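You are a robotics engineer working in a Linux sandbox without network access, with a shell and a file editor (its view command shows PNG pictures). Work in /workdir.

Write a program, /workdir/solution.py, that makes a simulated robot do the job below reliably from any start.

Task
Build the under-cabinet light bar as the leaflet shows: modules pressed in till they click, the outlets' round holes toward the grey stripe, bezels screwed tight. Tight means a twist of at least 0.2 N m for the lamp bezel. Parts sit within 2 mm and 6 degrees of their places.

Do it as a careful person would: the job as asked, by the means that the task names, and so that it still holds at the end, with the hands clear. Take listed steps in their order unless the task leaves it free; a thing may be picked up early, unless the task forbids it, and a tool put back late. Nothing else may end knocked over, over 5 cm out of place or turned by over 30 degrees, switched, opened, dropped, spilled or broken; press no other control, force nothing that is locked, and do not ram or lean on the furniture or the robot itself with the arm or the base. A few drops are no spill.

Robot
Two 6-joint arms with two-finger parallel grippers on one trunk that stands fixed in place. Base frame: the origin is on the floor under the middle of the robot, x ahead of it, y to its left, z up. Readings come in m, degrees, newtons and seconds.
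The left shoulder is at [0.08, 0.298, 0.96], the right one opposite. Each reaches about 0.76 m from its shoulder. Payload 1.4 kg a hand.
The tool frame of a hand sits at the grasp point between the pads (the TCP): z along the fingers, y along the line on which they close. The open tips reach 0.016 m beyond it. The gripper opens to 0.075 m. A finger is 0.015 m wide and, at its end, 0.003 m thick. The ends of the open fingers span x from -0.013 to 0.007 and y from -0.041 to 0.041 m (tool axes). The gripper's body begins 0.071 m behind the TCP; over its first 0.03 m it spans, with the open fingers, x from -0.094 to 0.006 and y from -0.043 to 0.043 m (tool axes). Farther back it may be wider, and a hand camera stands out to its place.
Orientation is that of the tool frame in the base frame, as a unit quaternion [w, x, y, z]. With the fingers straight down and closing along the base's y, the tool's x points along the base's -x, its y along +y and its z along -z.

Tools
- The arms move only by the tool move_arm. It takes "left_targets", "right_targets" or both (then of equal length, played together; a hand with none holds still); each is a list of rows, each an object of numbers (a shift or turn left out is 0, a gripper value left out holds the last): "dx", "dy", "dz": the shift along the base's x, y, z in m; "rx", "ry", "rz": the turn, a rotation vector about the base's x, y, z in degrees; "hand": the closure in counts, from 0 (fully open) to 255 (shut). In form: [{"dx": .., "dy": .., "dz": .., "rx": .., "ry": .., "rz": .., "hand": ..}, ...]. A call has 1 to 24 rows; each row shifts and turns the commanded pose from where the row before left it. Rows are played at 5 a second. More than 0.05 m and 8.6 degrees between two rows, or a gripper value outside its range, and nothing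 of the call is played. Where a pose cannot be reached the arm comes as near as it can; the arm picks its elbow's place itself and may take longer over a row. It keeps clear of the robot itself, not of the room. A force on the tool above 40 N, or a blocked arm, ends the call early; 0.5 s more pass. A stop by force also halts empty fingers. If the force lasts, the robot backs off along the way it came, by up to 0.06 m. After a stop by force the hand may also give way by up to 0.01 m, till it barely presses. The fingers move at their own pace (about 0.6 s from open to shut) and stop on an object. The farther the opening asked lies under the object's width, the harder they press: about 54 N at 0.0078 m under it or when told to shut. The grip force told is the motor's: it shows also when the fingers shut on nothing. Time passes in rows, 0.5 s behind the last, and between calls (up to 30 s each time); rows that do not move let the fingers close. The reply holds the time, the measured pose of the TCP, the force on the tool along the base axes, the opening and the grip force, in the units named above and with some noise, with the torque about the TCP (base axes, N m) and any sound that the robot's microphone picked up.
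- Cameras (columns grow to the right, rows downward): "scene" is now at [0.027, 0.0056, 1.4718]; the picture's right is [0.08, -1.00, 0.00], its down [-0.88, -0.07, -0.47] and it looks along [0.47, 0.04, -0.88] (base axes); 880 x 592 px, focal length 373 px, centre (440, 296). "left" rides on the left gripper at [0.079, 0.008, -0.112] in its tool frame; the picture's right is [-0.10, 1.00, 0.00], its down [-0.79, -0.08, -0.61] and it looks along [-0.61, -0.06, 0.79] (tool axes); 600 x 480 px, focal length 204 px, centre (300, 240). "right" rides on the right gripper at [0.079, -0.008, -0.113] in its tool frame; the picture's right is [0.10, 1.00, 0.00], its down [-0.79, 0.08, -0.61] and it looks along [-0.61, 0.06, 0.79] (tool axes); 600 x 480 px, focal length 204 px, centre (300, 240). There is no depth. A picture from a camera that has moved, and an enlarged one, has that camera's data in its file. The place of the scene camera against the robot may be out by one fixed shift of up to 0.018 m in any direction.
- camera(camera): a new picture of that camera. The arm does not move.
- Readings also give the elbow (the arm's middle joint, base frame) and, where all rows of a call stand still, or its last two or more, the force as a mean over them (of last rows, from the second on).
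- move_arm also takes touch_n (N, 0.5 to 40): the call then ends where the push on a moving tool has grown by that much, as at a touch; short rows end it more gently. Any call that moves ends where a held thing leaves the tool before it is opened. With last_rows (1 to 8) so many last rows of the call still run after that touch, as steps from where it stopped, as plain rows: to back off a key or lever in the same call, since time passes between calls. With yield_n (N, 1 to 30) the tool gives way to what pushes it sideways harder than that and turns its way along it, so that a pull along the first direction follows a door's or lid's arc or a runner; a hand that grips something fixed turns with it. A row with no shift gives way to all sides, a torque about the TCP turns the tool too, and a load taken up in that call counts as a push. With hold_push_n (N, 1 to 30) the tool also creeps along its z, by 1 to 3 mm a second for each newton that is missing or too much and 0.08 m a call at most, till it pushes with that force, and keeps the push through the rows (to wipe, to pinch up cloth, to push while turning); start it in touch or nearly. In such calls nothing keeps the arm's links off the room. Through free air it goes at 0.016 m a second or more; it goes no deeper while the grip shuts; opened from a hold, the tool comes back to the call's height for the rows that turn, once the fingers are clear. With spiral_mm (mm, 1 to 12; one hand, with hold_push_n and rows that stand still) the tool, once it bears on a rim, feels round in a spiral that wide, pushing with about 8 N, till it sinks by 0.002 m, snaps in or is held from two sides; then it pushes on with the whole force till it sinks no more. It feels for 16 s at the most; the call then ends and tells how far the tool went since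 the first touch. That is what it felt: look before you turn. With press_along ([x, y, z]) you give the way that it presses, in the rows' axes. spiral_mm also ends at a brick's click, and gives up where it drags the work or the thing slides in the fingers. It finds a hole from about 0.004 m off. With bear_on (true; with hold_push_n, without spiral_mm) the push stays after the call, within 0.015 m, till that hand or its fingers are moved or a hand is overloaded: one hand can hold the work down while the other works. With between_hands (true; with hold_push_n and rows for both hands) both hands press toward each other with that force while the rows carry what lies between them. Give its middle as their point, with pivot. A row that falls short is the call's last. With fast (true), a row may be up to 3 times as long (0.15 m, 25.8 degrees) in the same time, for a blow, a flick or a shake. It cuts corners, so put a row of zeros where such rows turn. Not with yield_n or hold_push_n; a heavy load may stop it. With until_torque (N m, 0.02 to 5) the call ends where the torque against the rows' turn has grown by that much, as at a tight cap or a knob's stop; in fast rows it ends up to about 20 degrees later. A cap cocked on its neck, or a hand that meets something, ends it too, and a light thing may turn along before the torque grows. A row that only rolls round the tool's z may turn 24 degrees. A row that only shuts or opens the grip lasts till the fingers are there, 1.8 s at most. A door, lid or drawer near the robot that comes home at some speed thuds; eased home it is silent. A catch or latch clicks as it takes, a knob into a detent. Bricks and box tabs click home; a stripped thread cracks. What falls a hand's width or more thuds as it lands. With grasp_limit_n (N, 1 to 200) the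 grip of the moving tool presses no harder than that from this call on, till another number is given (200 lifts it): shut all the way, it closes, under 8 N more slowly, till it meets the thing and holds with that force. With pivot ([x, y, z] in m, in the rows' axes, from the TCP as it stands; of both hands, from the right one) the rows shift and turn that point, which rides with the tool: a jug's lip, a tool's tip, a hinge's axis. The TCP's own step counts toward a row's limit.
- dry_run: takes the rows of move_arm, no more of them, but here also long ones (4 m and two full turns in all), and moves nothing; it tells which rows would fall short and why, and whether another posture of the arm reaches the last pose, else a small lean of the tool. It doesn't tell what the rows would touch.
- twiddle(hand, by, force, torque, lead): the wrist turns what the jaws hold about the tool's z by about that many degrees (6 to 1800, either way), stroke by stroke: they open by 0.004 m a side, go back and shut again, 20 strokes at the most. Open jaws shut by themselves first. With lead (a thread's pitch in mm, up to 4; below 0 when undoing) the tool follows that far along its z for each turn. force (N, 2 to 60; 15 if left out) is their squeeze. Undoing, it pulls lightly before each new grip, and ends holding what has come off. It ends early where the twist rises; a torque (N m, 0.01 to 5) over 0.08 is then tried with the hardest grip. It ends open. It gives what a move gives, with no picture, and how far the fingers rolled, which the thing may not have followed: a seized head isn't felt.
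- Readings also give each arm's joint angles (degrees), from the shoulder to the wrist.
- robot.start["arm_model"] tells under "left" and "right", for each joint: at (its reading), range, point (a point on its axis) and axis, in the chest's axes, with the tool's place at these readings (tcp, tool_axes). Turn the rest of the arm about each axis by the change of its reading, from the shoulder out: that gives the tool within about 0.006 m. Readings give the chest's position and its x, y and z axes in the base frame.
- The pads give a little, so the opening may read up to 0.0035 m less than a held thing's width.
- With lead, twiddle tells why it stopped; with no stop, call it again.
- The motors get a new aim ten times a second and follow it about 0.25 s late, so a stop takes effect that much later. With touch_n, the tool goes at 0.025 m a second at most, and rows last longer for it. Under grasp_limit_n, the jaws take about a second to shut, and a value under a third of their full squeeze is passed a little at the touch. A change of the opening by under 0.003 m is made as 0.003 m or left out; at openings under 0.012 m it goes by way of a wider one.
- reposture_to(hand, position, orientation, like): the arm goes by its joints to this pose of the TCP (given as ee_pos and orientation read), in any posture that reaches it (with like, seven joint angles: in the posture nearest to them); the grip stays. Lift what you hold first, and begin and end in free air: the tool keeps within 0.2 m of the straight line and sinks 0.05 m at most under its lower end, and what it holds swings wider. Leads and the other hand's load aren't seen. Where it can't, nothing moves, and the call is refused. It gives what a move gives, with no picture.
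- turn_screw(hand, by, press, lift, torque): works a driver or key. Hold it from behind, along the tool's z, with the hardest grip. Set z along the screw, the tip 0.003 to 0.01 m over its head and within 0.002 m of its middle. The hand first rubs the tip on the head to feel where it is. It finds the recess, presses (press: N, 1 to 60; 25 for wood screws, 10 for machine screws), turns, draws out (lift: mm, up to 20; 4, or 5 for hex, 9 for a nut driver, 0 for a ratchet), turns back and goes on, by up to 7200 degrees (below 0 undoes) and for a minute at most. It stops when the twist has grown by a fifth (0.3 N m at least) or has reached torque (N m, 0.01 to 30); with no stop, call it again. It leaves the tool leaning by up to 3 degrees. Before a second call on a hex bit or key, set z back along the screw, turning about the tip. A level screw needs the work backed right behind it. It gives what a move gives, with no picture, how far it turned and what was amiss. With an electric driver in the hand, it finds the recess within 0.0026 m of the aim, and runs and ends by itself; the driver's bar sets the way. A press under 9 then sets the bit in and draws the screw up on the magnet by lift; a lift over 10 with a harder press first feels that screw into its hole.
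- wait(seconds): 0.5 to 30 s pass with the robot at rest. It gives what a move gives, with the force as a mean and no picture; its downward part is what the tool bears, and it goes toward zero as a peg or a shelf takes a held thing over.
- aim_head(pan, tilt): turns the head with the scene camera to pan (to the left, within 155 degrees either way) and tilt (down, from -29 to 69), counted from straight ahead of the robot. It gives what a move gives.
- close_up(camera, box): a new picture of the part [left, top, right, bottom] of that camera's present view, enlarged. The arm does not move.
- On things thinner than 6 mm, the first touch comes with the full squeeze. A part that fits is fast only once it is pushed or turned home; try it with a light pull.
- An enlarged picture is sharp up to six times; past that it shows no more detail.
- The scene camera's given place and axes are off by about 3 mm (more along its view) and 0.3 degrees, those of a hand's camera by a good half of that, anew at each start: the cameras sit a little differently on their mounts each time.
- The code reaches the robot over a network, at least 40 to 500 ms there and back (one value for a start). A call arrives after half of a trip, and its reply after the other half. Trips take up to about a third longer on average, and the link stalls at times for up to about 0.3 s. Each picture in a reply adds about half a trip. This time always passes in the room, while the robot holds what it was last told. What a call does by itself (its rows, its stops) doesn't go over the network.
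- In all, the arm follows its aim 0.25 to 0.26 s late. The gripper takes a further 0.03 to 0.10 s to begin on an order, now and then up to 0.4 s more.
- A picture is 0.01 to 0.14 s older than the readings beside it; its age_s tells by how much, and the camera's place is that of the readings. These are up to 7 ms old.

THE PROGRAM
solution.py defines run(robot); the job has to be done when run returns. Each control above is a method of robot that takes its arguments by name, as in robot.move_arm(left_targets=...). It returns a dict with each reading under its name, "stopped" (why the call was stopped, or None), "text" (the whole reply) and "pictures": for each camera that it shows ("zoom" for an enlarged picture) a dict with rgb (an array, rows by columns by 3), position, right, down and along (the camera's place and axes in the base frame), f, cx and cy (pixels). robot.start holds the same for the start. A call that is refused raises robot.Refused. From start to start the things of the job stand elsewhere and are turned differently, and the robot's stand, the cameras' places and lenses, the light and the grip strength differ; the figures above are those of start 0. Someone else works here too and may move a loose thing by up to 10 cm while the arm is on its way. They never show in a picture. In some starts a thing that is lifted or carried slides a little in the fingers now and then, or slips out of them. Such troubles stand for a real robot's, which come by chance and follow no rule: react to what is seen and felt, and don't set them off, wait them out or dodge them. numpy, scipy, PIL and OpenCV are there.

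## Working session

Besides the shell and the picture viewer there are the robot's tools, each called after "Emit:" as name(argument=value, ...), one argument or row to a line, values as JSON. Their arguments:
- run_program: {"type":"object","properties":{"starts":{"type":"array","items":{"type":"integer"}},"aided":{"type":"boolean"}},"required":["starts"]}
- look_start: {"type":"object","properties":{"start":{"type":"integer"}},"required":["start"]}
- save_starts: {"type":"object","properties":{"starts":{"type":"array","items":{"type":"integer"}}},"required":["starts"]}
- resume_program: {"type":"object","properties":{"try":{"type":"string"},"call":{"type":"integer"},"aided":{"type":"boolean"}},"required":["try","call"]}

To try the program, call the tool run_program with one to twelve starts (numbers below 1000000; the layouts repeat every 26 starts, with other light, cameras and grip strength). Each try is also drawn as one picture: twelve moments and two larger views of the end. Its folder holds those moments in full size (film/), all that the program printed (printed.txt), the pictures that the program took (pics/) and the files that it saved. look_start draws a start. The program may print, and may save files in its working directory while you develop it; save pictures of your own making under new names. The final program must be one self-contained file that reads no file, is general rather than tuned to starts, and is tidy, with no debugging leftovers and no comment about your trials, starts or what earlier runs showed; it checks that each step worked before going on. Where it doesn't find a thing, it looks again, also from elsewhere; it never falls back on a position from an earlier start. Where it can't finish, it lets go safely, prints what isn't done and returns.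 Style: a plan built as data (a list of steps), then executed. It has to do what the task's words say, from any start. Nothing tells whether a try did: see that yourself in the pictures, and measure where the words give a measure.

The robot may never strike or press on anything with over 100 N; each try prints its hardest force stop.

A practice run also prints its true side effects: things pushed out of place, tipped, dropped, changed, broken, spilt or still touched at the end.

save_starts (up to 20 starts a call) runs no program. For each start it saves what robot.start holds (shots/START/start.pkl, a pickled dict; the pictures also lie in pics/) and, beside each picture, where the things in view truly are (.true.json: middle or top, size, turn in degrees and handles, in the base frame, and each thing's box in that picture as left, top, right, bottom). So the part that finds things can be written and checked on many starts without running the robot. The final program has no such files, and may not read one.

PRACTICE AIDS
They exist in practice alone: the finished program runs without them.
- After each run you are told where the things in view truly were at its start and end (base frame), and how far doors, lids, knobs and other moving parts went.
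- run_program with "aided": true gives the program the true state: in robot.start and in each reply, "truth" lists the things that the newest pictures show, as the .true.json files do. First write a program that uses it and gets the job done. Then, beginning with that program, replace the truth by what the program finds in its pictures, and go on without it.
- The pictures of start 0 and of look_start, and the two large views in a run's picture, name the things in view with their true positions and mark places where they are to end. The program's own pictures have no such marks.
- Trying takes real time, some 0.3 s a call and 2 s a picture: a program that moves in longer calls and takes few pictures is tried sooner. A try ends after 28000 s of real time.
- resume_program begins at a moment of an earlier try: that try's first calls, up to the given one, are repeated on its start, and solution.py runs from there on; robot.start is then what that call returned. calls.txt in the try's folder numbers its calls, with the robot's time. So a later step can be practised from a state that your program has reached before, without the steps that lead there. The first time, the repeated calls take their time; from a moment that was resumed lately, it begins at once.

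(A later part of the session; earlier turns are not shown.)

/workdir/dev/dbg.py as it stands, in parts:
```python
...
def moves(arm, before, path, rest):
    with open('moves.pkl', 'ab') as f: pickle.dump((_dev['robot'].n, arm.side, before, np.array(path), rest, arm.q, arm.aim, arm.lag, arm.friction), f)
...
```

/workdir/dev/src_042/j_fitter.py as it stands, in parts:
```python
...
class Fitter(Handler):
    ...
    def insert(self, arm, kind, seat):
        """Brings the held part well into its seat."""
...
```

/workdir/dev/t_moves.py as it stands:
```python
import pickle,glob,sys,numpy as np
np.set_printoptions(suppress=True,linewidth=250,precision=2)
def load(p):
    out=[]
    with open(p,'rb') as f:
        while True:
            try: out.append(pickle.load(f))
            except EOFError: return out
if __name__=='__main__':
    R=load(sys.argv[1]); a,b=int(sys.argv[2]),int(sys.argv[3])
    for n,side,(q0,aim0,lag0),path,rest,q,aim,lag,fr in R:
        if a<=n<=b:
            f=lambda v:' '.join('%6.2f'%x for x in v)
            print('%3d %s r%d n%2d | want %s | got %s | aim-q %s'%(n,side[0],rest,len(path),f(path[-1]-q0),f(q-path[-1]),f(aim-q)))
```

View /workdir/runs/042_start62/film.png

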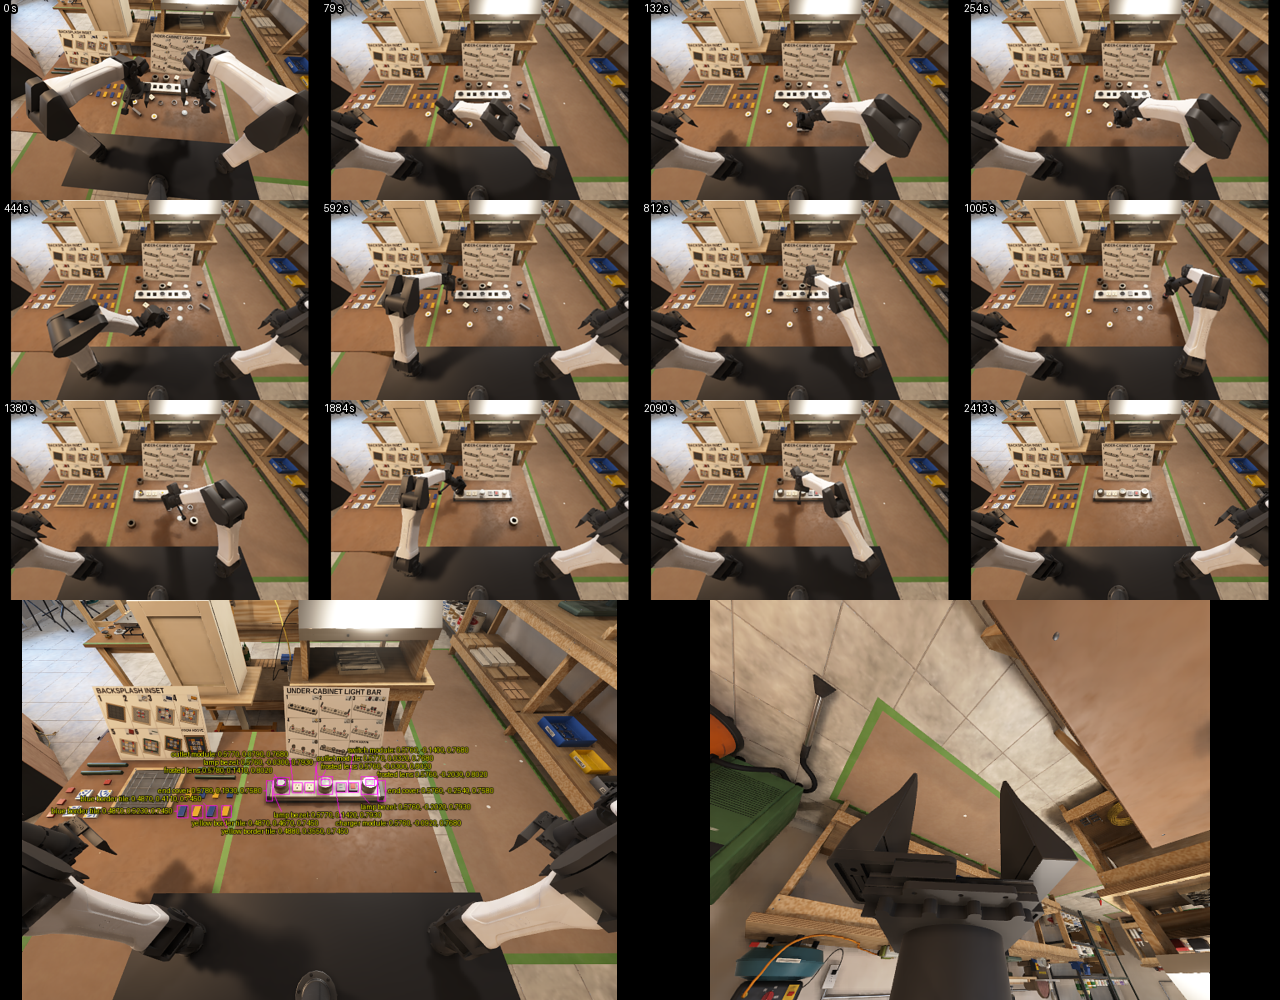

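```bash
cd /workdir; awk '$1>=50 && $1<=66 || $1>=100 && $1<=112 || $1>=149&&$1<=154 || $1>=234&&$1<=242|| $1>=1060 && $1<=1130' runs/042_start62/out.txt | grep -v "stray?\|examine\|  far 0" | cut -c1-190; python dev/t_moves.py runs/042_start62/moves.pkl 1060 1070; echo; awk '$1>=785 && $1<=850' runs/042_start90/out.txt | grep -v "stray?\|  far 0" | cut -c1-190
```

```text
  50   look 0.87 [-2.4 -0.1  0.1 -0.6  0.5 -0. ]
  50   mount cost 1.4 of 9.2 held [ 5.7  0.2  1.7  0.5  0.7 -0.3]
  50   sweep [679.1  53.1 770.8 -15.3 -58.2 140.4] [-19.7 -34.8  -0. ]
  55   look 0.90 [-1.   0.3  1.  -0.  -0.3  0. ]
  56   look 0.87 [-1.   0.3  0.   0.   0.   0. ]
  56   swept from [-1.   0.3  0. ]
  57   settle [0.  4.5 5.6]
  58   settle [-0.2  3.6  3.7]
  59   settle [-0.2  4.1  3.7]
  60   settle [0.6 3.7 3.6]
  61   settle [1.  5.1 5.1]
  62   settle [1.2 4.8 4.9]
  63   settle [1.  4.  4.1]
  64 CKPT t1 t=108
 102   look 0.83 [-0.2  0.2  0.1 -0.5 -0.  -0.1]
 103   look 0.92 [-2.6  0.7  0.   0.   0.   0. ]
 103   swept from [-2.6  0.7  0. ]
 104   settle [0.6 7.3 8. ]
 105   settle [0.7 7.  7.3]
 106   settle [0.9 6.8 7.1]
 107   settle [0.9 6.5 6.8]
 108   settle [1.1 6.3 6.6]
 109   settle [1.3 6.  6.3]
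 110   settle [1.5 5.7 5.8]
 111 CKPT t2 t=194
 149   look 0.89 [ 0.2  0.4  0.4  0.  -0.3  0. ]
 150   look 0.84 [-1.3 -0.9  0.  -0.  -0.   0. ]
 150   swept from [-1.3 -0.9  0. ]
 151   settle [-1.   1.4  0.5]
 153   swept to [ 2.8 -5.5 -1.3 -0.7 -0.1  0.4] [4.0, 3.1, -2.2]
 234   look 0.92 [-0.1 -0.3  1.5 -0.1 -1.7 -0.1]
 235   look 0.86 [ 0.7  2.7  0.  -0.  -0.   0. ]
 235   swept from [0.7 2.7 0. ]
 236   settle [1.4 7.  9.4]
 237   settle [0.9 3.1 4.4]
 238   settle [0.9 3.7 5. ]
 239   settle [0.6 1.9 2.3]
 241   swept to [ 1.6  5.3  0.5  1.1 -0.4  1. ] [9.3, -0.1, -2.2]
1060   pinched 38.3
1064   look 0.79 [-0.2 -0.5  1.   0.5 -0.5  0. ] bar 0.92 [578.2 -30.2  -0.2]
1064   sits [-0.2 -0.5  1.   0.5 -0.5 -0. ]
1064 CKPT 14 t=1599
1064 ===== right lens
1064 choose lens [ 680.4 -235.8    0. ] right [ 2.4 54.  10.  36.   0.   0. ]
1066 CKPT t3 t=1602
1078 head: bar 0.89 0.89 [578.3 -30.4  -0.2] [578.3 -30.3  -0.2]
1078 survey 4 lens(680,-236) bezel(347,-240) bezel(332,185) bezel(731,164)
1078 ===== right lens
1078 choose lens [ 680.4 -236.2    0. ] right [ 2.4 54.  10.  36.   0.   0. ]
1083   look 0.79 [-0.9  0.1  0.   0.   0.   0. ] bar 0.80 [578.2 -30.5  -0.2]
1083   sighted lens [-0.9  0.1  0.   0.   0.   0. ] facing 1.00
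1083   settle [ 4.9 -1.6 21.1]
1084   settle [ 2.9 -2.5  2.7]
1085   settle [-1.9 -1.6 -6. ]
1087   look 0.57 [-1.1  0.1  0.   0.   0.   0. ]
1087   settle [-0.  -2.1  3.4]
1088   settle [ 0.7 -2.2  2.1]
1089   settle [ 1.2 -1.8  1.3]
1090   shut 37.7
1092   look 0.82 [-0.5 -0.3 -0.1  0.4 -1.6 -0. ]
1092   mount cost 1.6 of 9.4 held [-1.6  0.2  0.5  0.2  1.4  0.1]
1097   look 0.79 [-0.6 -0.3 -0.1  0.4 -1.6 -0. ] bar 0.94 [578.6 -29.9  -0.2]
1098   look 0.84 [-0.5  0.3  0.2  0.1 -0.2  0. ]
1098   beneath reflector 0.84 yellow 0.50 [-0.5  0.3  0.2  0.1 -0.2 -0. ]
1101   look 0.79 [-0.6 -0.3 -0.1  0.3 -1.6 -0. ] bar 0.91 [578.7 -29.5  -0.2]
1101   settle [-1.  -2.  13.5]
1102   settle [ 0.1 -0.5  1.7]
1107   look 0.80 [-0.5 -0.3 -0.1  0.4 -2.1 -0. ] bar 0.85 [579.  -29.4  -0.3]
1107   on? [ 0.2  0.   1.2 -0.  -0.8 -0.2]
1110   line up 53.030516150904404 -48.969483849095596 21
1116   look 0.84 [ 0.4 -0.2  0.5 -0.1 -0.5  0. ] bar 0.86 [578.7 -30.1  -0.2]
1116   settle [-0.6  0.6  8.8]
1117   settle [ 0.3 -0.7 -0.3]
1118   settle [ 1.4 -0.   0.4]
1119   pinched 38.3
1121   settle [ 0.9 -2.2  0.4]
1122   pinched 38.0
1126   look 0.82 [-1.3  0.7  0.3 -0.1  0.   0. ] bar 0.85 [577.7 -30.1  -0. ]
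1126   sits [-1.3  0.7  0.3 -0.1  0.   0. ]
1126 CKPT 15 t=1683
1126 ===== left bezel
1126 choose bezel [332.6 185.9   0. ] left [  1.3  72.  330.   30.    0.    0. ]
1062 r r2 n 5 | want   0.00  -0.25  -9.78  10.02   0.00   0.00 | got  -0.02   0.78   0.79  -0.56   0.03   0.02 | aim-q  -0.31   0.66  -1.63   1.30  -0.54  -0.45
1066 r r2 n 2 | want  -0.00  -0.91  -2.67   3.58   0.00  -0.00 | got  -0.03   1.37  -8.40   3.65  -0.06   0.05 | aim-q  -0.30  -2.78   7.55  -2.91  -0.45  -0.47
1070 r r2 n24 | want -76.98 -60.40  84.12  -3.64  28.96  46.52 | got  -1.64  -0.45   0.89  -0.22  -1.16  -1.10 | aim-q   1.31  -0.96  -0.04   0.96   1.67   1.52

 785   pinched 38.4
 789   look 0.80 [-0.5 -0.   0.3 -0.  -0.1  0. ] bar 0.85 [575.2 120.9   0.3]
 789   sits [-0.5 -0.   0.3 -0.  -0.1 -0. ]
 789 CKPT 14 t=1204
 789 ===== right lens
 789 choose lens [ 666.5 -117.6    0. ] right [ 2.3 54.  20.  39.   0.   0. ]
 798   look 0.73 [-0.3  1.1 -0.   0.   0.   0. ] bar 0.75 [575.2 121.    0.3]
 798   sighted lens [-0.3  1.1 -0.   0.   0.   0. ] facing 1.00
 798   settle [ 1.6 -2.2 18.1]
 799   settle [-0.8 -1.7 -1.5]
 801   look 0.79 [-0.4  1.1 -0.   0.   0.   0. ]
 801   settle [-3.5 -2.2 -5.7]
 803   settle [ 0.3 -0.2  1.6]
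 804   shut 0.0
 804 CKPT t1 t=1233
 818 head: bar 0.90 0.90 [574.1 120.7   0.2] [574.1 120.7   0.2]
 818 survey 6 lens(666,-117)! bezel(671,434) bezel(686,103) bezel(697,281)
 818 ===== right lens
 818 choose lens [ 666.5 -117.6    0. ] right [ 2.8 54.  40.  42.   0.   0. ]
 823   examine lens [ 666.5 -117.6    0. ] 0.00 0.81 64.6
 823   examine lens [ 665.5 -118.1  180. ] 0.83 0.81 64.9
 823   examine lens on its side [ 639.8 -126.4 -152. ] 0.56 0.41 10.1
 823   examine lens upside down [ 667.5 -117.1  180. ] 0.70 0.63 44.5
 825   look 0.81 [-0.2  0.2  0.   0.   0.   0. ] bar 0.78 [574.1 120.7   0.2]
 825   sighted lens [-0.2  0.2  0.   0.   0.   0. ] facing 1.00
 825 choose lens [ 664.9 -117.9   -0. ] right [ 2.8 54.  40.  42.   0.   0. ]
 830   look 0.74 [0.3 0.2 0.  0.  0.  0. ] bar 0.86 [574.3 121.    0.2]
 830   sighted lens [0.3 0.2 0.  0.  0.  0. ] facing 1.00
 830   settle [-0.6  0.1 15.7]
 831   settle [ 0.5 -1.   0.9]
 833   look 0.66 [ 0.4  0.3 -0.   0.   0.   0. ]
 833   settle [-1.4 -1.2 -3.2]
 835   settle [-2.  -0.5 -2.1]
 837   settle [ 1.7 -2.1  3.5]
 838   settle [-1.5  0.3 -3. ]
 840   settle [-0.4 -0.7 -0.9]
 841   shut 37.5
 843   look 0.74 [-0.4 -0.2  0.9  1.2 -1.5 -0. ]
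 843   mount cost 3.9 of 10.0 held [ 2.6 -0.1  2.5  0.   2.   0. ]
 848   look 0.79 [-0.7 -0.3  0.9  1.3 -1.4 -0. ] bar 0.80 [574.4 121.2   0.3]
 849   look 0.81 [ 0.3 -0.4 -0.1 -0.   0.   0. ]
 849   beneath reflector 0.81 yellow 0.62 [ 0.3 -0.4 -0.1 -0.   0.   0. ]
```

```bash
cd /workdir; python - <<'EOF'
import sys; sys.path.insert(0,'dev')
from t_moves import *
for n,side,(q0,aim0,lag0),path,rest,q,aim,lag,fr in load('runs/042_start62/moves.pkl'):
    if 1050<n<1086: print(n,side[0],q0[1:4],aim0[1:4],'want',path[-1][1:4],'got',q[1:4],'aim',aim[1:4],fr[1:4])
print()
for n,side,(q0,aim0,lag0),path,rest,q,aim,lag,fr in load('runs/042_start90/moves.pkl'):
    if 792<n<806: print(n,side[0],q0[1:4],aim0[1:4],'want',path[-1][1:4],'got',q[1:4],'aim',aim[1:4],fr[1:4])
import glob
rows=[]
for p in glob.glob('runs/0[34][0-9]_*/moves.pkl'):
    for n,side,(q0,aim0,lag0),path,rest,q,aim,lag,fr in load(p):
        if rest>1: rows.append((path[-1][2],q0[2],q[2]-path[-1][2],path[-1][1]+path[-1][2]/2,len(path)))
rows=np.array(rows)
for lo,hi in ((0,16),(16,19),(19,22),(22,25),(25,28),(28,32),(32,40),(40,60),(60,200)):
  for name,m in (('out',rows[:,0]<rows[:,1]-.3),('in',rows[:,0]>rows[:,1]+.3)):
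    r=rows[(rows[:,0]>=lo)&(rows[:,0]<hi)&m]
    if len(r): print(lo,hi,name,len(r),np.percentile(r[:,2],[0,5,25,50,75,95,100]))
EOF
ls runs/042_start90/fits | grep "^080"
```

```text
1051 r [62.54 31.01 60.51] [63.5  32.81 59.24] want [62.14 34.08 57.72] got [62.28 34.72 57.48] aim [60.73 34.96 56.95] [1.42 0.88 0.77]
1052 r [62.28 34.72 57.48] [60.73 35.26 56.84] want [61.6  32.82 59.26] got [62.16 31.91 59.87] aim [60.19 31.97 60.02] [1.42 0.86 0.77]
1053 r [62.16 31.91 59.87] [60.19 31.97 60.02] want [61.9  33.83 57.95] got [62.01 33.75 57.88] aim [60.49 34.68 57.19] [1.42 0.86 0.77]
1054 r [62.01 33.75 57.88] [60.49 34.65 57.15] want [63.4  37.4  52.88] got [63.05 37.96 52.37] aim [64.82 38.26 52.12] [1.42 0.86 0.76]
1055 r [63.05 37.96 52.37] [64.64 38.53 51.86] want [63.67 37.4  52.87] got [63.2  37.63 52.65] aim [65.11 36.55 53.63] [1.44 0.85 0.76]
1056 r [63.2  37.63 52.65] [64.92 36.65 53.54] want [63.67 37.14 53.13] got [63.9  37.12 53.4 ] aim [65.13 36.27 53.91] [1.45 0.87 0.77]
1059 r [63.78 37.16 53.39] [65.21 36.26 54.01] want [67.57 29.07 60.72] got [68.02 27.97 61.97] aim [69.01 28.2  61.48] [1.45 0.87 0.76]
1062 r [68.21 27.63 61.69] [69.23 27.58 62.17] want [67.96 17.85 71.71] got [68.74 18.64 71.14] aim [69.4  17.01 72.44] [1.44 0.84 0.73]
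1066 r [68.91 17.52 71.74] [69.71 17.48 72.1 ] want [68.   14.85 75.31] got [69.37  6.44 78.97] aim [66.58 14.   76.05] [1.42 0.85 0.74]
1070 r [70.    4.23 80.56] [69.37  6.44 78.97] want [ 9.6  88.35 76.92] got [ 9.15 89.24 76.69] aim [ 8.18 89.2  77.66] [1.42 0.85 0.74]
1071 r [ 9.15 89.24 76.69] [ 7.76 90.05 77.44] want [ 9.84 90.13 75.14] got [11.49 89.57 74.88] aim [11.25 90.98 74.4 ] [1.41 0.85 0.74]
1080 r [11.42 89.88 74.54] [12.15 90.68 74.26] want [68.47 26.89 49.27] got [67.79 28.07 48.76] aim [69.61 26.04 48.55] [1.14 0.85 0.72]
1081 r [67.79 28.07 48.76] [69.07 26.99 48.18] want [69.82 29.45 45.12] got [69.98 28.56 45.52] aim [70.98 30.34 44.4 ] [1.16 0.89 0.71]
1084 r [69.98 28.56 45.52] [71.06 29.89 44.62] want [70.47 32.14 42.13] got [70.75 31.18 42.23] aim [71.63 33.09 41.41] [1.16 0.95 0.72]
1085 r [70.75 31.18 42.23] [71.75 32.65 41.46] want [70.48 32.12 42.12] got [70.65 32.45 41.79] aim [69.33 33.1  41.4 ] [1.15 0.98 0.72]

795 r [11.49 90.78 74.4 ] [12.01 91.04 74.03] want [60.44 42.82 32.96] got [59.6  44.12 32.21] aim [61.81 41.87 32.1 ] [1.37 0.95 0.86]
796 r [59.6  44.12 32.21] [61.13 42.91 31.5 ] want [62.39 44.41 29.14] got [62.24 44.75 28.73] aim [63.78 45.4  28.3 ] [1.39 0.99 0.85]
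799 r [62.24 44.75 28.73] [63.69 45.57 28.07] want [63.93 45.48 26.86] got [63.88 45.92 26.45] aim [65.32 46.44 26.02] [1.39 0.96 0.85]
800 r [63.88 45.92 26.45] [65.29 46.63 25.82] want [65.08 45.84 25.34] got [65.44 46.08 25.48] aim [66.47 45.92 24.49] [1.39 0.95 0.84]
802 r [65.44 46.08 25.48] [66.63 45.92 24.56] want [64.23 45.6  26.37] got [64.69 45.74 26.34] aim [62.85 44.65 27.22] [1.38 0.95 0.84]
803 r [64.69 45.74 26.34] [62.85 44.65 27.22] want [64.8  45.7  25.54] got [64.95 45.38 25.65] aim [65.6  44.75 24.69] [1.38 0.95 0.84]
0 16 out 58 [-14.25  -9.17  -3.    -0.98   0.2    1.76   3.5 ]
0 16 in 17 [-10.45  -8.35  -2.3    1.25   2.31   3.88   4.39]
16 19 out 71 [-5.88 -2.54 -0.98  0.11  1.24 18.32 18.53]
16 19 in 18 [-2.97 -2.78 -1.09 -0.29  0.93  2.75  2.91]
19 22 out 70 [-6.01 -2.71 -0.98 -0.01  0.79  2.77  4.09]
19 22 in 21 [-2.27 -1.86 -0.12  0.41  1.01  1.89  3.18]
22 25 out 108 [-8.16 -2.89 -0.83  0.05  0.79  1.54  3.5 ]
22 25 in 75 [-4.91 -2.06 -0.77  0.1   0.82  1.6   2.06]
25 28 out 106 [-5.62 -2.76 -0.95 -0.08  0.53  1.81  3.48]
25 28 in 43 [-2.78 -1.58 -0.57 -0.27  0.27  1.26  1.95]
28 32 out 255 [-3.36 -1.74 -0.51  0.01  0.67  1.51  4.81]
28 32 in 123 [-2.1  -1.19 -0.62 -0.09  0.35  1.37  3.3 ]
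32 40 out 846 [-4.35 -1.75 -0.64 -0.04  0.43  1.2   5.5 ]
32 40 in 801 [-2.71 -1.18 -0.54 -0.15  0.33  0.98  4.88]
40 60 out 1144 [-5.11 -1.06 -0.41  0.    0.38  1.    3.99]
40 60 in 1281 [-2.95 -0.97 -0.44 -0.09  0.28  0.78  2.33]
60 200 out 1822 [-2.1  -0.73 -0.3  -0.02  0.23  0.67  3.6 ]
60 200 in 3143 [-3.47 -0.77 -0.26 -0.    0.25  0.64  3.57]
0801_look.jpg
```

```bash
cd /workdir; for r in 032 034 036 037 038 042; do grep -H "^[a-zA-Z].*: " runs/${r}_*/out.txt | sed 's/runs.//; s/.out.txt//' | cut -c1-130; done | awk -F: '{c[$1":"$2":"$3]++} END {for (k in c) print k, c[k]}' | sort; python - <<'EOF'
import glob,re,numpy as np
for kind in ('lens','reflector','lamp'):
    E=[]
    for p in sorted(glob.glob('/workdir/runs/0[34][0-9]_*/out.txt')):
        if p.split('/')[3][:3] not in ('037','038','042'): continue
        k=None;s=None
        for l in open(p):
            m=re.search(r'sighted (\w+)',l)
            if m: k=m.group(1)
            m=re.search(r'settle \[(.*)\]',l)
            if m: s=np.array(m.group(1).split(),float)
            m=re.search(r'held \[(.*)\]',l)
            if m and k==kind: E.append((np.array(m.group(1).split(),float)[2],s[2]))
    E=np.array(E); print(kind,len(E),'held z',np.percentile(E[:,0],[0,10,50,90,100]),'error',np.percentile(E[:,0]-E[:,1],[0,10,50,90,100]))
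EOF
```

```text
032_start1:left lens: the fingers didn't get hold of the lens 1
032_start4:middle bezel: the right arm was stopped 2
032_start4:right bezel: the right lens needs another look 1
032_start4:right lens: the lens lies askew 2
032_start9:left reflector: the left arm was stopped 1
034_start10:left reflector: the bezel isn't between the fingers 9
034_start10:second outlet: the outlet isn't where it was 1
034_start11:first outlet: the left arm didn't get where it was sent 8
034_start11:first outlet: the left arm was stopped 1
034_start6:left end cover: the left arm was stopped 1
034_start8:left reflector: the reflector isn't where it was 1
034_start8:middle bezel: the bezel isn't between the fingers 2
036_start36:USB module: the usb isn't where it was 1
036_start36:left lamp: it isn't clear how the bezel lies 9
036_start38:switch: the left arm didn't get where it was sent 2
036_start38:switch: the right arm didn't get where it was sent 1
036_start38:switch: the right hand doesn't come to rest where it should 1
036_start38:switch: the switch doesn't go into its seat 1
036_start38:switch: the switch isn't where it was 1
036_start38:switch: there is no room to set the switch down 3
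036_start38:withdrawing: there is no room to set the switch down 3
036_start52:left reflector: the reflector doesn't go into its seat 1
036_start52:left reflector: there is no room to set the reflector down 8
036_start52:withdrawing: there is no room to set the reflector down 3
037_start26:second outlet: the right arm was stopped 1
037_start28:left end cover: the cover doesn't go into its seat 1
037_start28:right reflector: the housing isn't where it was 1
037_start29:USB module: the fingers didn't get hold of the usb 1
037_start29:USB module: the left hand doesn't come to rest where it should 2
037_start29:USB module: the right hand doesn't come to rest where it should 1
037_start29:switch: the right arm was stopped 1
038_start62:right bezel: no bezel was found 1
038_start62:right bezel: the bezel is out of reach 9
038_start62:right bezel: the bezel isn't where it was 4
038_start62:right end cover: the cover isn't where it was 1
038_start62:switch: the switch isn't where it was 1
038_start63:left lens: the lens isn't where it was 1
038_start63:right lens: no lens was found 2
038_start63:right lens: the lens isn't where it was 12
038_start63:second outlet: the outlet faces the wrong way 1
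042_start62:left end cover: the right hand doesn't come to rest where it should 2
042_start62:right lens: the right arm didn't get where it was sent 1
042_start90:left bezel: the left arm was stopped 1
042_start90:right lens: the fingers didn't get hold of the lens 1
lens 37 held z [-2.2  -0.54  1.1   3.14  5.1 ] error [-3.6  -2.    0.9   4.14  5.4 ]
reflector 38 held z [-1.9  -0.23  0.8   1.46  4.3 ] error [-3.7  -1.36  0.75  2.73  6.  ]
lamp 37 held z [-1.5 -0.7  0.5  1.3  1.8] error [-2.2  -1.7   0.5   2.18  2.8 ]
```

```bash
cd /workdir; for f in runs/0[234][0-9]_*/out.txt; do if grep -q "LOST\|left the tool" $f; then echo "## $f $(grep -m1 calibrated $f | grep -o '} \[[^]]*\]')"; grep -B4 -A1 "\*\*.*left the tool" $f | grep -v "^[a-z]" | cut -c1-140;  grep "LOST" $f; fi; done | head -150
```

```text
## runs/028_start2/out.txt } [528.3  16.4  -0.5]
  52   ** left joints allow a turn about the tool's z of: [40.0, -20.0]
  53   look 0.75 [-0.9  3.5 -0.7  7.1 -0.8 -0.3]
  53   mount cost 1005.4 held [ 2.5 -1.3 -2.5 -6.9  0.   1.9]
  54   ** left joints allow a turn about the tool's z of: [40.0, -10.0]
  54   ** stopped in row 3 (left hand): the held thing left the tool; the commanded pose is now the measured one
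## runs/032_start4/out.txt } [530.9 -34.1  -0.7]
 821   settle [ 2.1 -2.   3.1]
 823   look 0.91 [ 1.5 -1.6  0.   0.   0.   0. ]
 823   settle [-0.3 -2.4 -0.8]
 824   shut 56.7
 825   ** stopped in row 5 (right hand): the held thing left the tool; the commanded pose is now the measured one
--
 848   settle [-1.7 -2.7 -3.3]
 849   settle [-0.5 -1.6 -2.3]
 850   settle [ 0.7 -0.4 -0.3]
 851   shut 56.7
 852   ** stopped in row 5 (right hand): the held thing left the tool; the commanded pose is now the measured one
 826 LOST bezel [314.1 140.1 757.7  -0.6   0.4  40.4]
 853 LOST bezel [305.1 138.  765.1   0.3   0.3   0.1]
## runs/032_start9/out.txt } [576.6  84.3   1.3]
 560   settle [2.  2.3 7.5]
 561   settle [-1.7  2.2 -3.4]
 562   settle [ 2.8 -0.3  1.5]
 563   shut 55.3
 564   ** stopped in row 5 (left hand): the held thing left the tool; the commanded pose is now the measured one
 565 LOST bezel [669.9  60.6 753.2   0.1   0.7   0.1]
## runs/034_start11/out.txt } [527.1 -30.4  -0. ]
 152   settle [-2.5  2.8 -0.5]
 153   shut 33.8
 155   look 0.83 [-0.2  0.7  0.1  0.3  0.2  0.9]
 155   mount cost 0.5 held [ 2.1  0.6 -0.3  0.1  0.1  1. ]
 156   ** stopped in row 6 (left hand): the held thing left the tool; the commanded pose is now the measured one
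 157 LOST outlet [339.5 -75.7 805.5   0.1  -0.1 108.3]
## runs/034_start6/out.txt } [513.5  73.9   0.5]
  36   settle [ 0.7  0.5 -1.5]
  38   look 0.94 [-0.8 -1.1  0.   0.   0.  -0.7]
  38   settle [-0.4  0.3 -0.3]
  39   shut 15.0
  40   ** stopped in row 5 (left hand): the held thing left the tool; the commanded pose is now the measured one
  41 LOST cover [223.2 253.8 764.5  -0.1   0.2 -58.8]
## runs/037_start26/out.txt } [527.1 117.3  -0.3]
 209   settle [ 0.  -2.5 -1.1]
 210   shut 41.1
 212   look 0.86 [-0.4  0.1 -0.   0.2 -1.   0.3]
 212   mount cost 1013.9 of 8.2 held [ 0.1 -1.1  1.6 -0.9  0.5  0.6]
 214   ** stopped in row 9 (right hand): the held thing left the tool; the commanded pose is now the measured one
 215 LOST outlet [ 508.2 -164.9  811.9   -6.5    0.5  -72.6]
## runs/037_start29/out.txt } [522.  115.1  -0.6]
 542   settle [-0.4  0.5  1.2]
 543   shut 33.7
 545   look 0.66 [-1.5  0.1 -1.2 -0.7  0.3 -0.2]
 545   mount cost 3.0 of 10.3 held [-2.5 -0.7 -1.1 -0.7 -0.4  0.3]
 547   ** stopped in row 6 (right hand): the held thing left the tool; the commanded pose is now the measured one
 548 LOST switch [565.3 -96.3 820.4  -1.5   5.3   7.3]
## runs/042_start90/out.txt } [575.1 119.9  -0. ]
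 892   settle [-1.4  2.  -1.2]
 893   shut 56.4
 895   look 0.89 [-1.1 -0.1 -0.8  0.2  0.4  0. ]
 895   mount cost 1.8 of 9.4 held [-1.1  0.1 -0.3  0.2 -0.4 -0.2]
 897   ** stopped in row 5 (left hand): the held thing left the tool; the commanded pose is now the measured one
 898 LOST bezel [637.9 364.1 843.5   0.2   0.2  -4.9]
```

```bash
cd /workdir; sed -n 60,310p src/f_survey.py
```

```text
def search_outline(view, samples, height, yaws, count):
    """The best upright poses anywhere on the table for level edges at one height."""
    field = cv2.resize(cv2.GaussianBlur(view.field(), (0, 0), 1.0), None, fx=0.5, fy=0.5,
                       interpolation=cv2.INTER_AREA)
    eye = view.read[:3, 3]
    scale = view.f / (eye[2] - height) / 2
    scores = []
    for yaw in yaws:
        points, tangents = ((samples[:, k:k + 3] @ turn(2, yaw).T)[:, 1::-1] * -1 for k in (0, 3))
        pixels = np.rint(points * scale).astype(int)
        half = abs(pixels).max(0)
        template = np.zeros((2 * half[1] + 1, 2 * half[0] + 1, 4), np.float32)
        code = edge_code(np.c_[tangents[:, 1], -tangents[:, 0]], samples[:, 9]) / len(samples)
        np.add.at(template, tuple((pixels + half).T[::-1]), code)
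        padded = cv2.copyMakeBorder(field, half[1], half[1], half[0], half[0], cv2.BORDER_CONSTANT)
        scores.append(cv2.matchTemplate(padded, template, cv2.TM_CCORR))
    scores = np.array(scores)
    best = scores.max(0)
    found = []
    for row, column in peaks(best, count, 15):
        y, x = eye[1::-1] - (np.array([column, row]) + 0.5 - view.centre / 2) / scale
        found.append((best[row, column], x, y, yaws[scores[:, row, column].argmax()]))
    return found


def slide(view, edges, pose, span):
    """The pose moved along its y to where the edges (camera axes) suit the picture best."""
    steps = np.arange(-span, span + 1)[:, None] * MM * pose[:3, 1]
    return shifted(pose, steps[shift_scores(view, edges, steps @ view.read[:3, :3]).argmax()])


def find_bar(view, built, about=0.0):
    """The housing's pose, turned about so: found by its level edges, and lengthwise by those that run across."""
    level = built.samples[(abs(built.samples[:, 2]) < 7 * MM) & (built.samples[:, 9] != 0)]
    yaw = search_outline(view, level, BAR_Z, about + np.arange(-60, 61, 3), 1)[0][3]
    _, x, y, yaw = search_outline(view, level, BAR_Z, yaw + np.arange(-2, 2.1), 1)[0]
    pose = upright(x, y, BAR_Z, yaw)
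    seen = inverse(view.read) @ pose
    edges = visible_edges(view, built, seen)
    return slide(view, edges[abs(edges[:, 3:6] @ seen[:3, 1]) < 0.7], pose, 0 if built is BAR else 80)


def match_shape(view, shape, x, y, yaws, span, blockers, step=1):
    """Score and pose of the best fit of a whole shape that lies on the table with its middle near a place."""
    back, origin = inverse(view.read), frame(shape.middle * (-1, -1, 0))
    steps = np.arange(-span, span + 0.1, step) * MM
    shifts = np.array([(a, b, 0) for a in steps for b in steps])
    best = (0.0, None)
    for yaw in yaws:
        pose = upright(x, y, TABLE_Z, yaw) @ origin
        edges = visible_edges(view, shape, back @ pose, blockers)
        if len(edges) > 40:
            scores = shift_scores(view, edges, shifts @ back[:3, :3].T)
            if scores.max() > best[0]:
                best = (float(scores.max()), shifted(pose, shifts[scores.argmax()]))
    return best


def match_forms(view, kind, x, y, span, blockers):
    """Score and best fit for each way in which such a part can lie near a place."""
    for form in [kind] + [name for name, fall in FALLS.items() if fall.kind == kind]:
        shape = WHOLE.get(form, SHAPES[form])
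        even = kind in ROUND and abs(shape.rest[2, 2]) > 0.99
        _, pose = match_shape(view, shape, x, y, [180] if even else np.arange(0, 360, 7.5), span, blockers, 1.5)
        if pose is not None:
            yaws = [180] if even else yaw_of(pose) + np.arange(-6, 7, 2)
            score, pose = match_shape(view, shape, *apply(pose, shape.middle)[:2], yaws, 2, blockers, 0.5)
            yield score, Part(form, pose, 0)


def colours(picture, pose, points):
    """Colours at points (mm) of a thing whose pose is given in the camera's axes."""
    return picture.sample(picture.project(apply(pose, np.array(points, float) * MM))[None])[0]


def ring(radius, z):
    return [(radius * math.cos(a), radius * math.sin(a), z) for a in np.arange(12) * np.pi / 6]


def patch(x, y, z, count=5):
    return list(itertools.product(*(np.linspace(np.min(v), np.max(v), count if np.ptp(v) else 1) for v in (x, y, z))))


def tint(rgb, table):
    """Brightness, warmth and greenness of colours against the table's."""
    red, green, blue = np.moveaxis(np.log(np.asarray(rgb, np.float32) + 4) - np.log(table + 4), -1, 0)
    return (red + green + blue) / 3, red - blue, green - (red + blue) / 2


def colour_fits(kind, shade):
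    """Whether a thing's colours, given by shade for points on it, suit this kind."""
    def grey(points, darkest):
        light, warmth, green = np.median(shade(points), 1)
        return light > darkest and warmth < -0.2 and abs(green) < 0.12

    if kind == "bezel":
        return np.median(shade(ring(8, 39))[0]) < np.median(shade(ring(21, 39))[0]) - 0.6
    if kind == "cover":
        return grey(patch((-35, 35), (-3, 3), 30), -0.8)
    if kind == "outlet":
        return grey(patch((-17, 17), (-12, 12), 32, 2) + patch(0, (-14, 14), 32, 2), -1.2)
    z = 18 if kind == "lamp" else 12
    light, _, green = shade(patch((-9, 9), (-9, 9), z, 9))
    yellow = np.percentile(green, 92) - np.percentile(green, 10) > 0.1 and np.median(light) > 0
    even = np.ptp(np.percentile(np.r_[light, shade(ring(14, 11))[0]], (8, 92))) < 0.25 and np.median(light) > 0.1
    if kind == "lamp":
        return yellow and grey(ring(15, 15.6), -0.2)
    if kind == "lens":
        return even and not yellow and grey(ring(14, 11), 0.1)
    return not even and not yellow and np.median(shade(ring(17.8, 10.9))[1]) < -0.1


def module_kind(shade, eye):
    """Which module it is; eye is the camera's place in the module's axes."""
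    if np.median(shade(patch((-9, 9), (-6, 6), 35))[2]) < -0.12:
        return "switch"
    if abs(eye[0]) > abs(eye[1]):
        side = patch(math.copysign(21, eye[0]), (-12, 12), 26.5)
    else:
        side = patch((-15, 15), math.copysign(17.5, eye[1]), 26.5)
    light = np.median(shade(side)[0]) + np.median(shade(patch((-17, 17), (-12, 12), 32, 2))[0])
    return "outlet" if light > 0.48 else "usb"


def slot_sense(picture, pose, eye):
    """Which way a cover faces, by whether the slot's two edges show on its near side."""
    bands = [np.log(colours(picture, pose, patch(x, math.copysign(7.75, eye[1]), (3, 19))) + 6)
             for x in ((-17.5, -15.5), (-10, -8), (8, 10), (15.5, 17.5))]
    contrast = min(np.percentile(abs(a - b).max(1), 65) for a, b in (bands[:2], bands[2:]))
    slot = np.clip((contrast - 0.15) * 10, -1, 1) * np.clip(abs(eye[1]) * 6 - 0.8, 0, 1)
    return -np.sign(eye[1]) * slot * (1 if slot > 0 else np.clip(abs(unit(eye[:2])[1]) * 4 - 2.2, 0, 1))


def seam_sense(picture, pose, eye):
    """Which way a cover faces, by the seam on its near end: that lies toward its closed side."""
    across = np.linspace(-3.5, 3.5, 29)
    face = colours(picture, pose, [(math.copysign(40, eye[0]), y, z) for z in range(6, 21) for y in across])
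    profile = np.log(face.mean(1) + 6).reshape(-1, len(across)).mean(0)
    ridge = abs(2 * profile[3:-3] - profile[:-6] - profile[6:])
    behind, ahead = ridge[:8].max(), ridge[-8:].max()
    return 3 * (ahead - behind) / (ahead + behind + 0.08) * np.clip(abs(eye[0]) * 5 - 1, 0, 1)


def facing(kind, picture, pose):
    """Above 0 if an outlet's hole or a cover's slot is where its shape has it, below 0 if opposite."""
    if kind == "outlet":
        ahead, behind = (np.sort(colours(picture, pose, patch((6.5 * s, 10 * s), (-1.5, 1.5), 32)).mean(1))[12]
                         for s in (1, -1))
        return float((behind - ahead) / (max(ahead, behind) + 5))
    if kind == "cover":
        eye = unit(inverse(pose)[:3, 3] - (0, 0, 15 * MM))
        return float(slot_sense(picture, pose, eye) + (seam_sense(picture, pose, eye) if picture.hand else 0))
    return 1.0


def yaw_by_stripe(view, bar):
    """The housing's yaw at which its x points away from the grey stripe."""
    yaw = wrap(yaw_of(bar), 180)
    seen = inverse(view.read) @ upright(*bar[:3, 3], yaw)
    side = [np.median(colours(view, seen, patch(-40, (-200, 200), z, 40))) for z in range(-22, -7)]
    return yaw if min(side) < 0.8 * np.median(side) else yaw + 180


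def table_colour(view, bar):
    seen = inverse(view.read) @ frame(bar[:3, 3])
    for depth in (-60, 250):
        found = colours(view, seen, patch((-300, depth), (-BAR_END, BAR_END), -33, 20))
        if found.any(1).mean() > 0.5:
            break
    return np.median(found[found.any(1)], 0)


def find_parts(view, bar):
    """Every upright part on the table, the clearest first."""
    back, table = inverse(view.read), table_colour(view, bar)
    blockers = [(BAR, back @ bar, 1 * MM)]
    found = []
    for outline, height, step, kinds in OUTLINES:
        samples = SHAPES[outline].samples
        top = samples[(abs(samples[:, 2] - height * MM) < 0.2 * MM) & (samples[:, 5] == 0)]
        places = search_outline(view, top, TABLE_Z + height * MM, np.arange(0, 180, step), 30)
        for (score, x, y, yaw), kind in itertools.product(places, kinds):
            if score < 0.3 or (abs(apply(inverse(bar), (x, y, 0))[:2]) < (45 * MM, (BAR_END + 16) * MM)).all():
                continue
            yaws = [0] if kind in ROUND else yaw + step * np.array([-0.35, 0, 0.35])
            score, pose = match_shape(view, SHAPES[kind], x, y, yaws, 5 if kind == "lamp" else 3, blockers)

            def shade(points):
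                return np.array(tint(colours(view, back @ pose, points), table))

            if score > LEAST_MATCH[kind] and colour_fits(kind, shade):
                name = module_kind(shade, inverse(back @ pose)[:3, 3]) if kind == "outlet" else kind
                if name == "usb" and abs(facing("outlet", view, back @ pose)) > 0.5:
                    name = "outlet"
                found.append((score, Part(name, pose, facing(name, view, back @ pose))))
    parts = []
    for _, part in sorted(found, key=lambda entry: -entry[0]):
        if not any(part.near(other, 33 * MM) for other in parts):
            parts.append(part)
    return parts


def blank(image, view, shape, pose, border):
    """Wipes a thing's outline, and so many pixels round it, off an image that matches the view."""
    outline = cv2.convexHull(view.project(apply(inverse(view.read) @ pose, shape.corners)).astype(np.int32))
    cv2.fillConvexPoly(image, outline, 0)
    cv2.polylines(image, [outline], True, 0, 2 * border)


def find_strays(view, kind, things, expected):
    """Parts of a kind, lying in any way, that would account for edges off the known things; the likeliest first."""
    free = np.ones(view.rgb.shape[:2], np.float32)
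    for shape, pose in things:
        blank(free, view, shape, pose, 14 if np.ptp(shape.corners) > 0.2 else 4)
    view, eye, found = view.masked(free), view.read[:3, 3], []
    busy = cv2.GaussianBlur((view.field()[..., :2] ** 2).sum(2), (0, 0), 20)
    blockers = [(shape, inverse(view.read) @ pose, 1 * MM) for shape, pose in things[:1]]
    pixels = np.indices(busy.shape) - view.centre[::-1, None, None]
    x, y = eye[:2, None, None] - pixels * (eye[2] - TABLE_Z - 12 * MM) / view.f
    nearness = 1 / (1 + ((x - expected[0]) ** 2 + (y - expected[1]) ** 2) / 0.4 ** 2)
    for spot in map(tuple, peaks(busy * nearness ** 3, 5, 31)):
        options = list(match_forms(view, kind, x[spot], y[spot], 15, blockers))
        log("  stray?", "%d %d busy %.3f" % (x[spot] * 1000, y[spot] * 1000, busy[spot]), *["%s %.2f" % (p.form[len(kind):], s) for s, p in options])  #D
        score, part = max(options, key=lambda option: option[0], default=(0, None))
        found.append((score * nearness[spot], part))
    return [part for score, part in sorted(found, key=lambda option: -option[0]) if score > 0.3]


def find_clutter(view, bar, parts):
    """Heights of the coloured things that lie on the table, over the overhead picture's pixels."""
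    coloured = abs(tint(cv2.GaussianBlur(view.image, (0, 0), 2), table_colour(view, bar))[2]) > 0.1
    coloured[:, ndimage.binary_dilation(coloured.mean(0) > 0.5, iterations=8)] = False
    coloured = cv2.morphologyEx(coloured.astype(np.uint8), cv2.MORPH_OPEN, np.ones((5, 5), np.uint8))
    for part in parts:
        blank(coloured, view, SHAPES[part.form], part.pose, 12)
    return coloured * np.float32(0.016)


def find_leaflet(view, bar):
    """The pose of the leaflet's foot: the nearest long straight edge behind the housing."""
    level = LEAFLET.samples[:, 2] == 0
    lines = [line for line in search_outline(view, LEAFLET.samples[level], TABLE_Z, np.arange(-6, 6.1, 0.5), 60)
             if line[1] > bar[0, 3] + 0.1]
    _, x, y, yaw = min((line for line in lines if line[0] > 0.75 * lines[0][0]), key=lambda line: line[1],
                       default=(0, AREA_X[1], 0, 0))
    foot, sides = upright(x, y, TABLE_Z, yaw), LEAFLET.samples[~level]
    seen = inverse(view.read) @ foot
    edges = np.c_[apply(seen, sides[:, :3]), sides[:, 3:6] @ seen[:3, :3].T, sides[:, [9, 11]]]
    return slide(view, edges, foot, 200)
```

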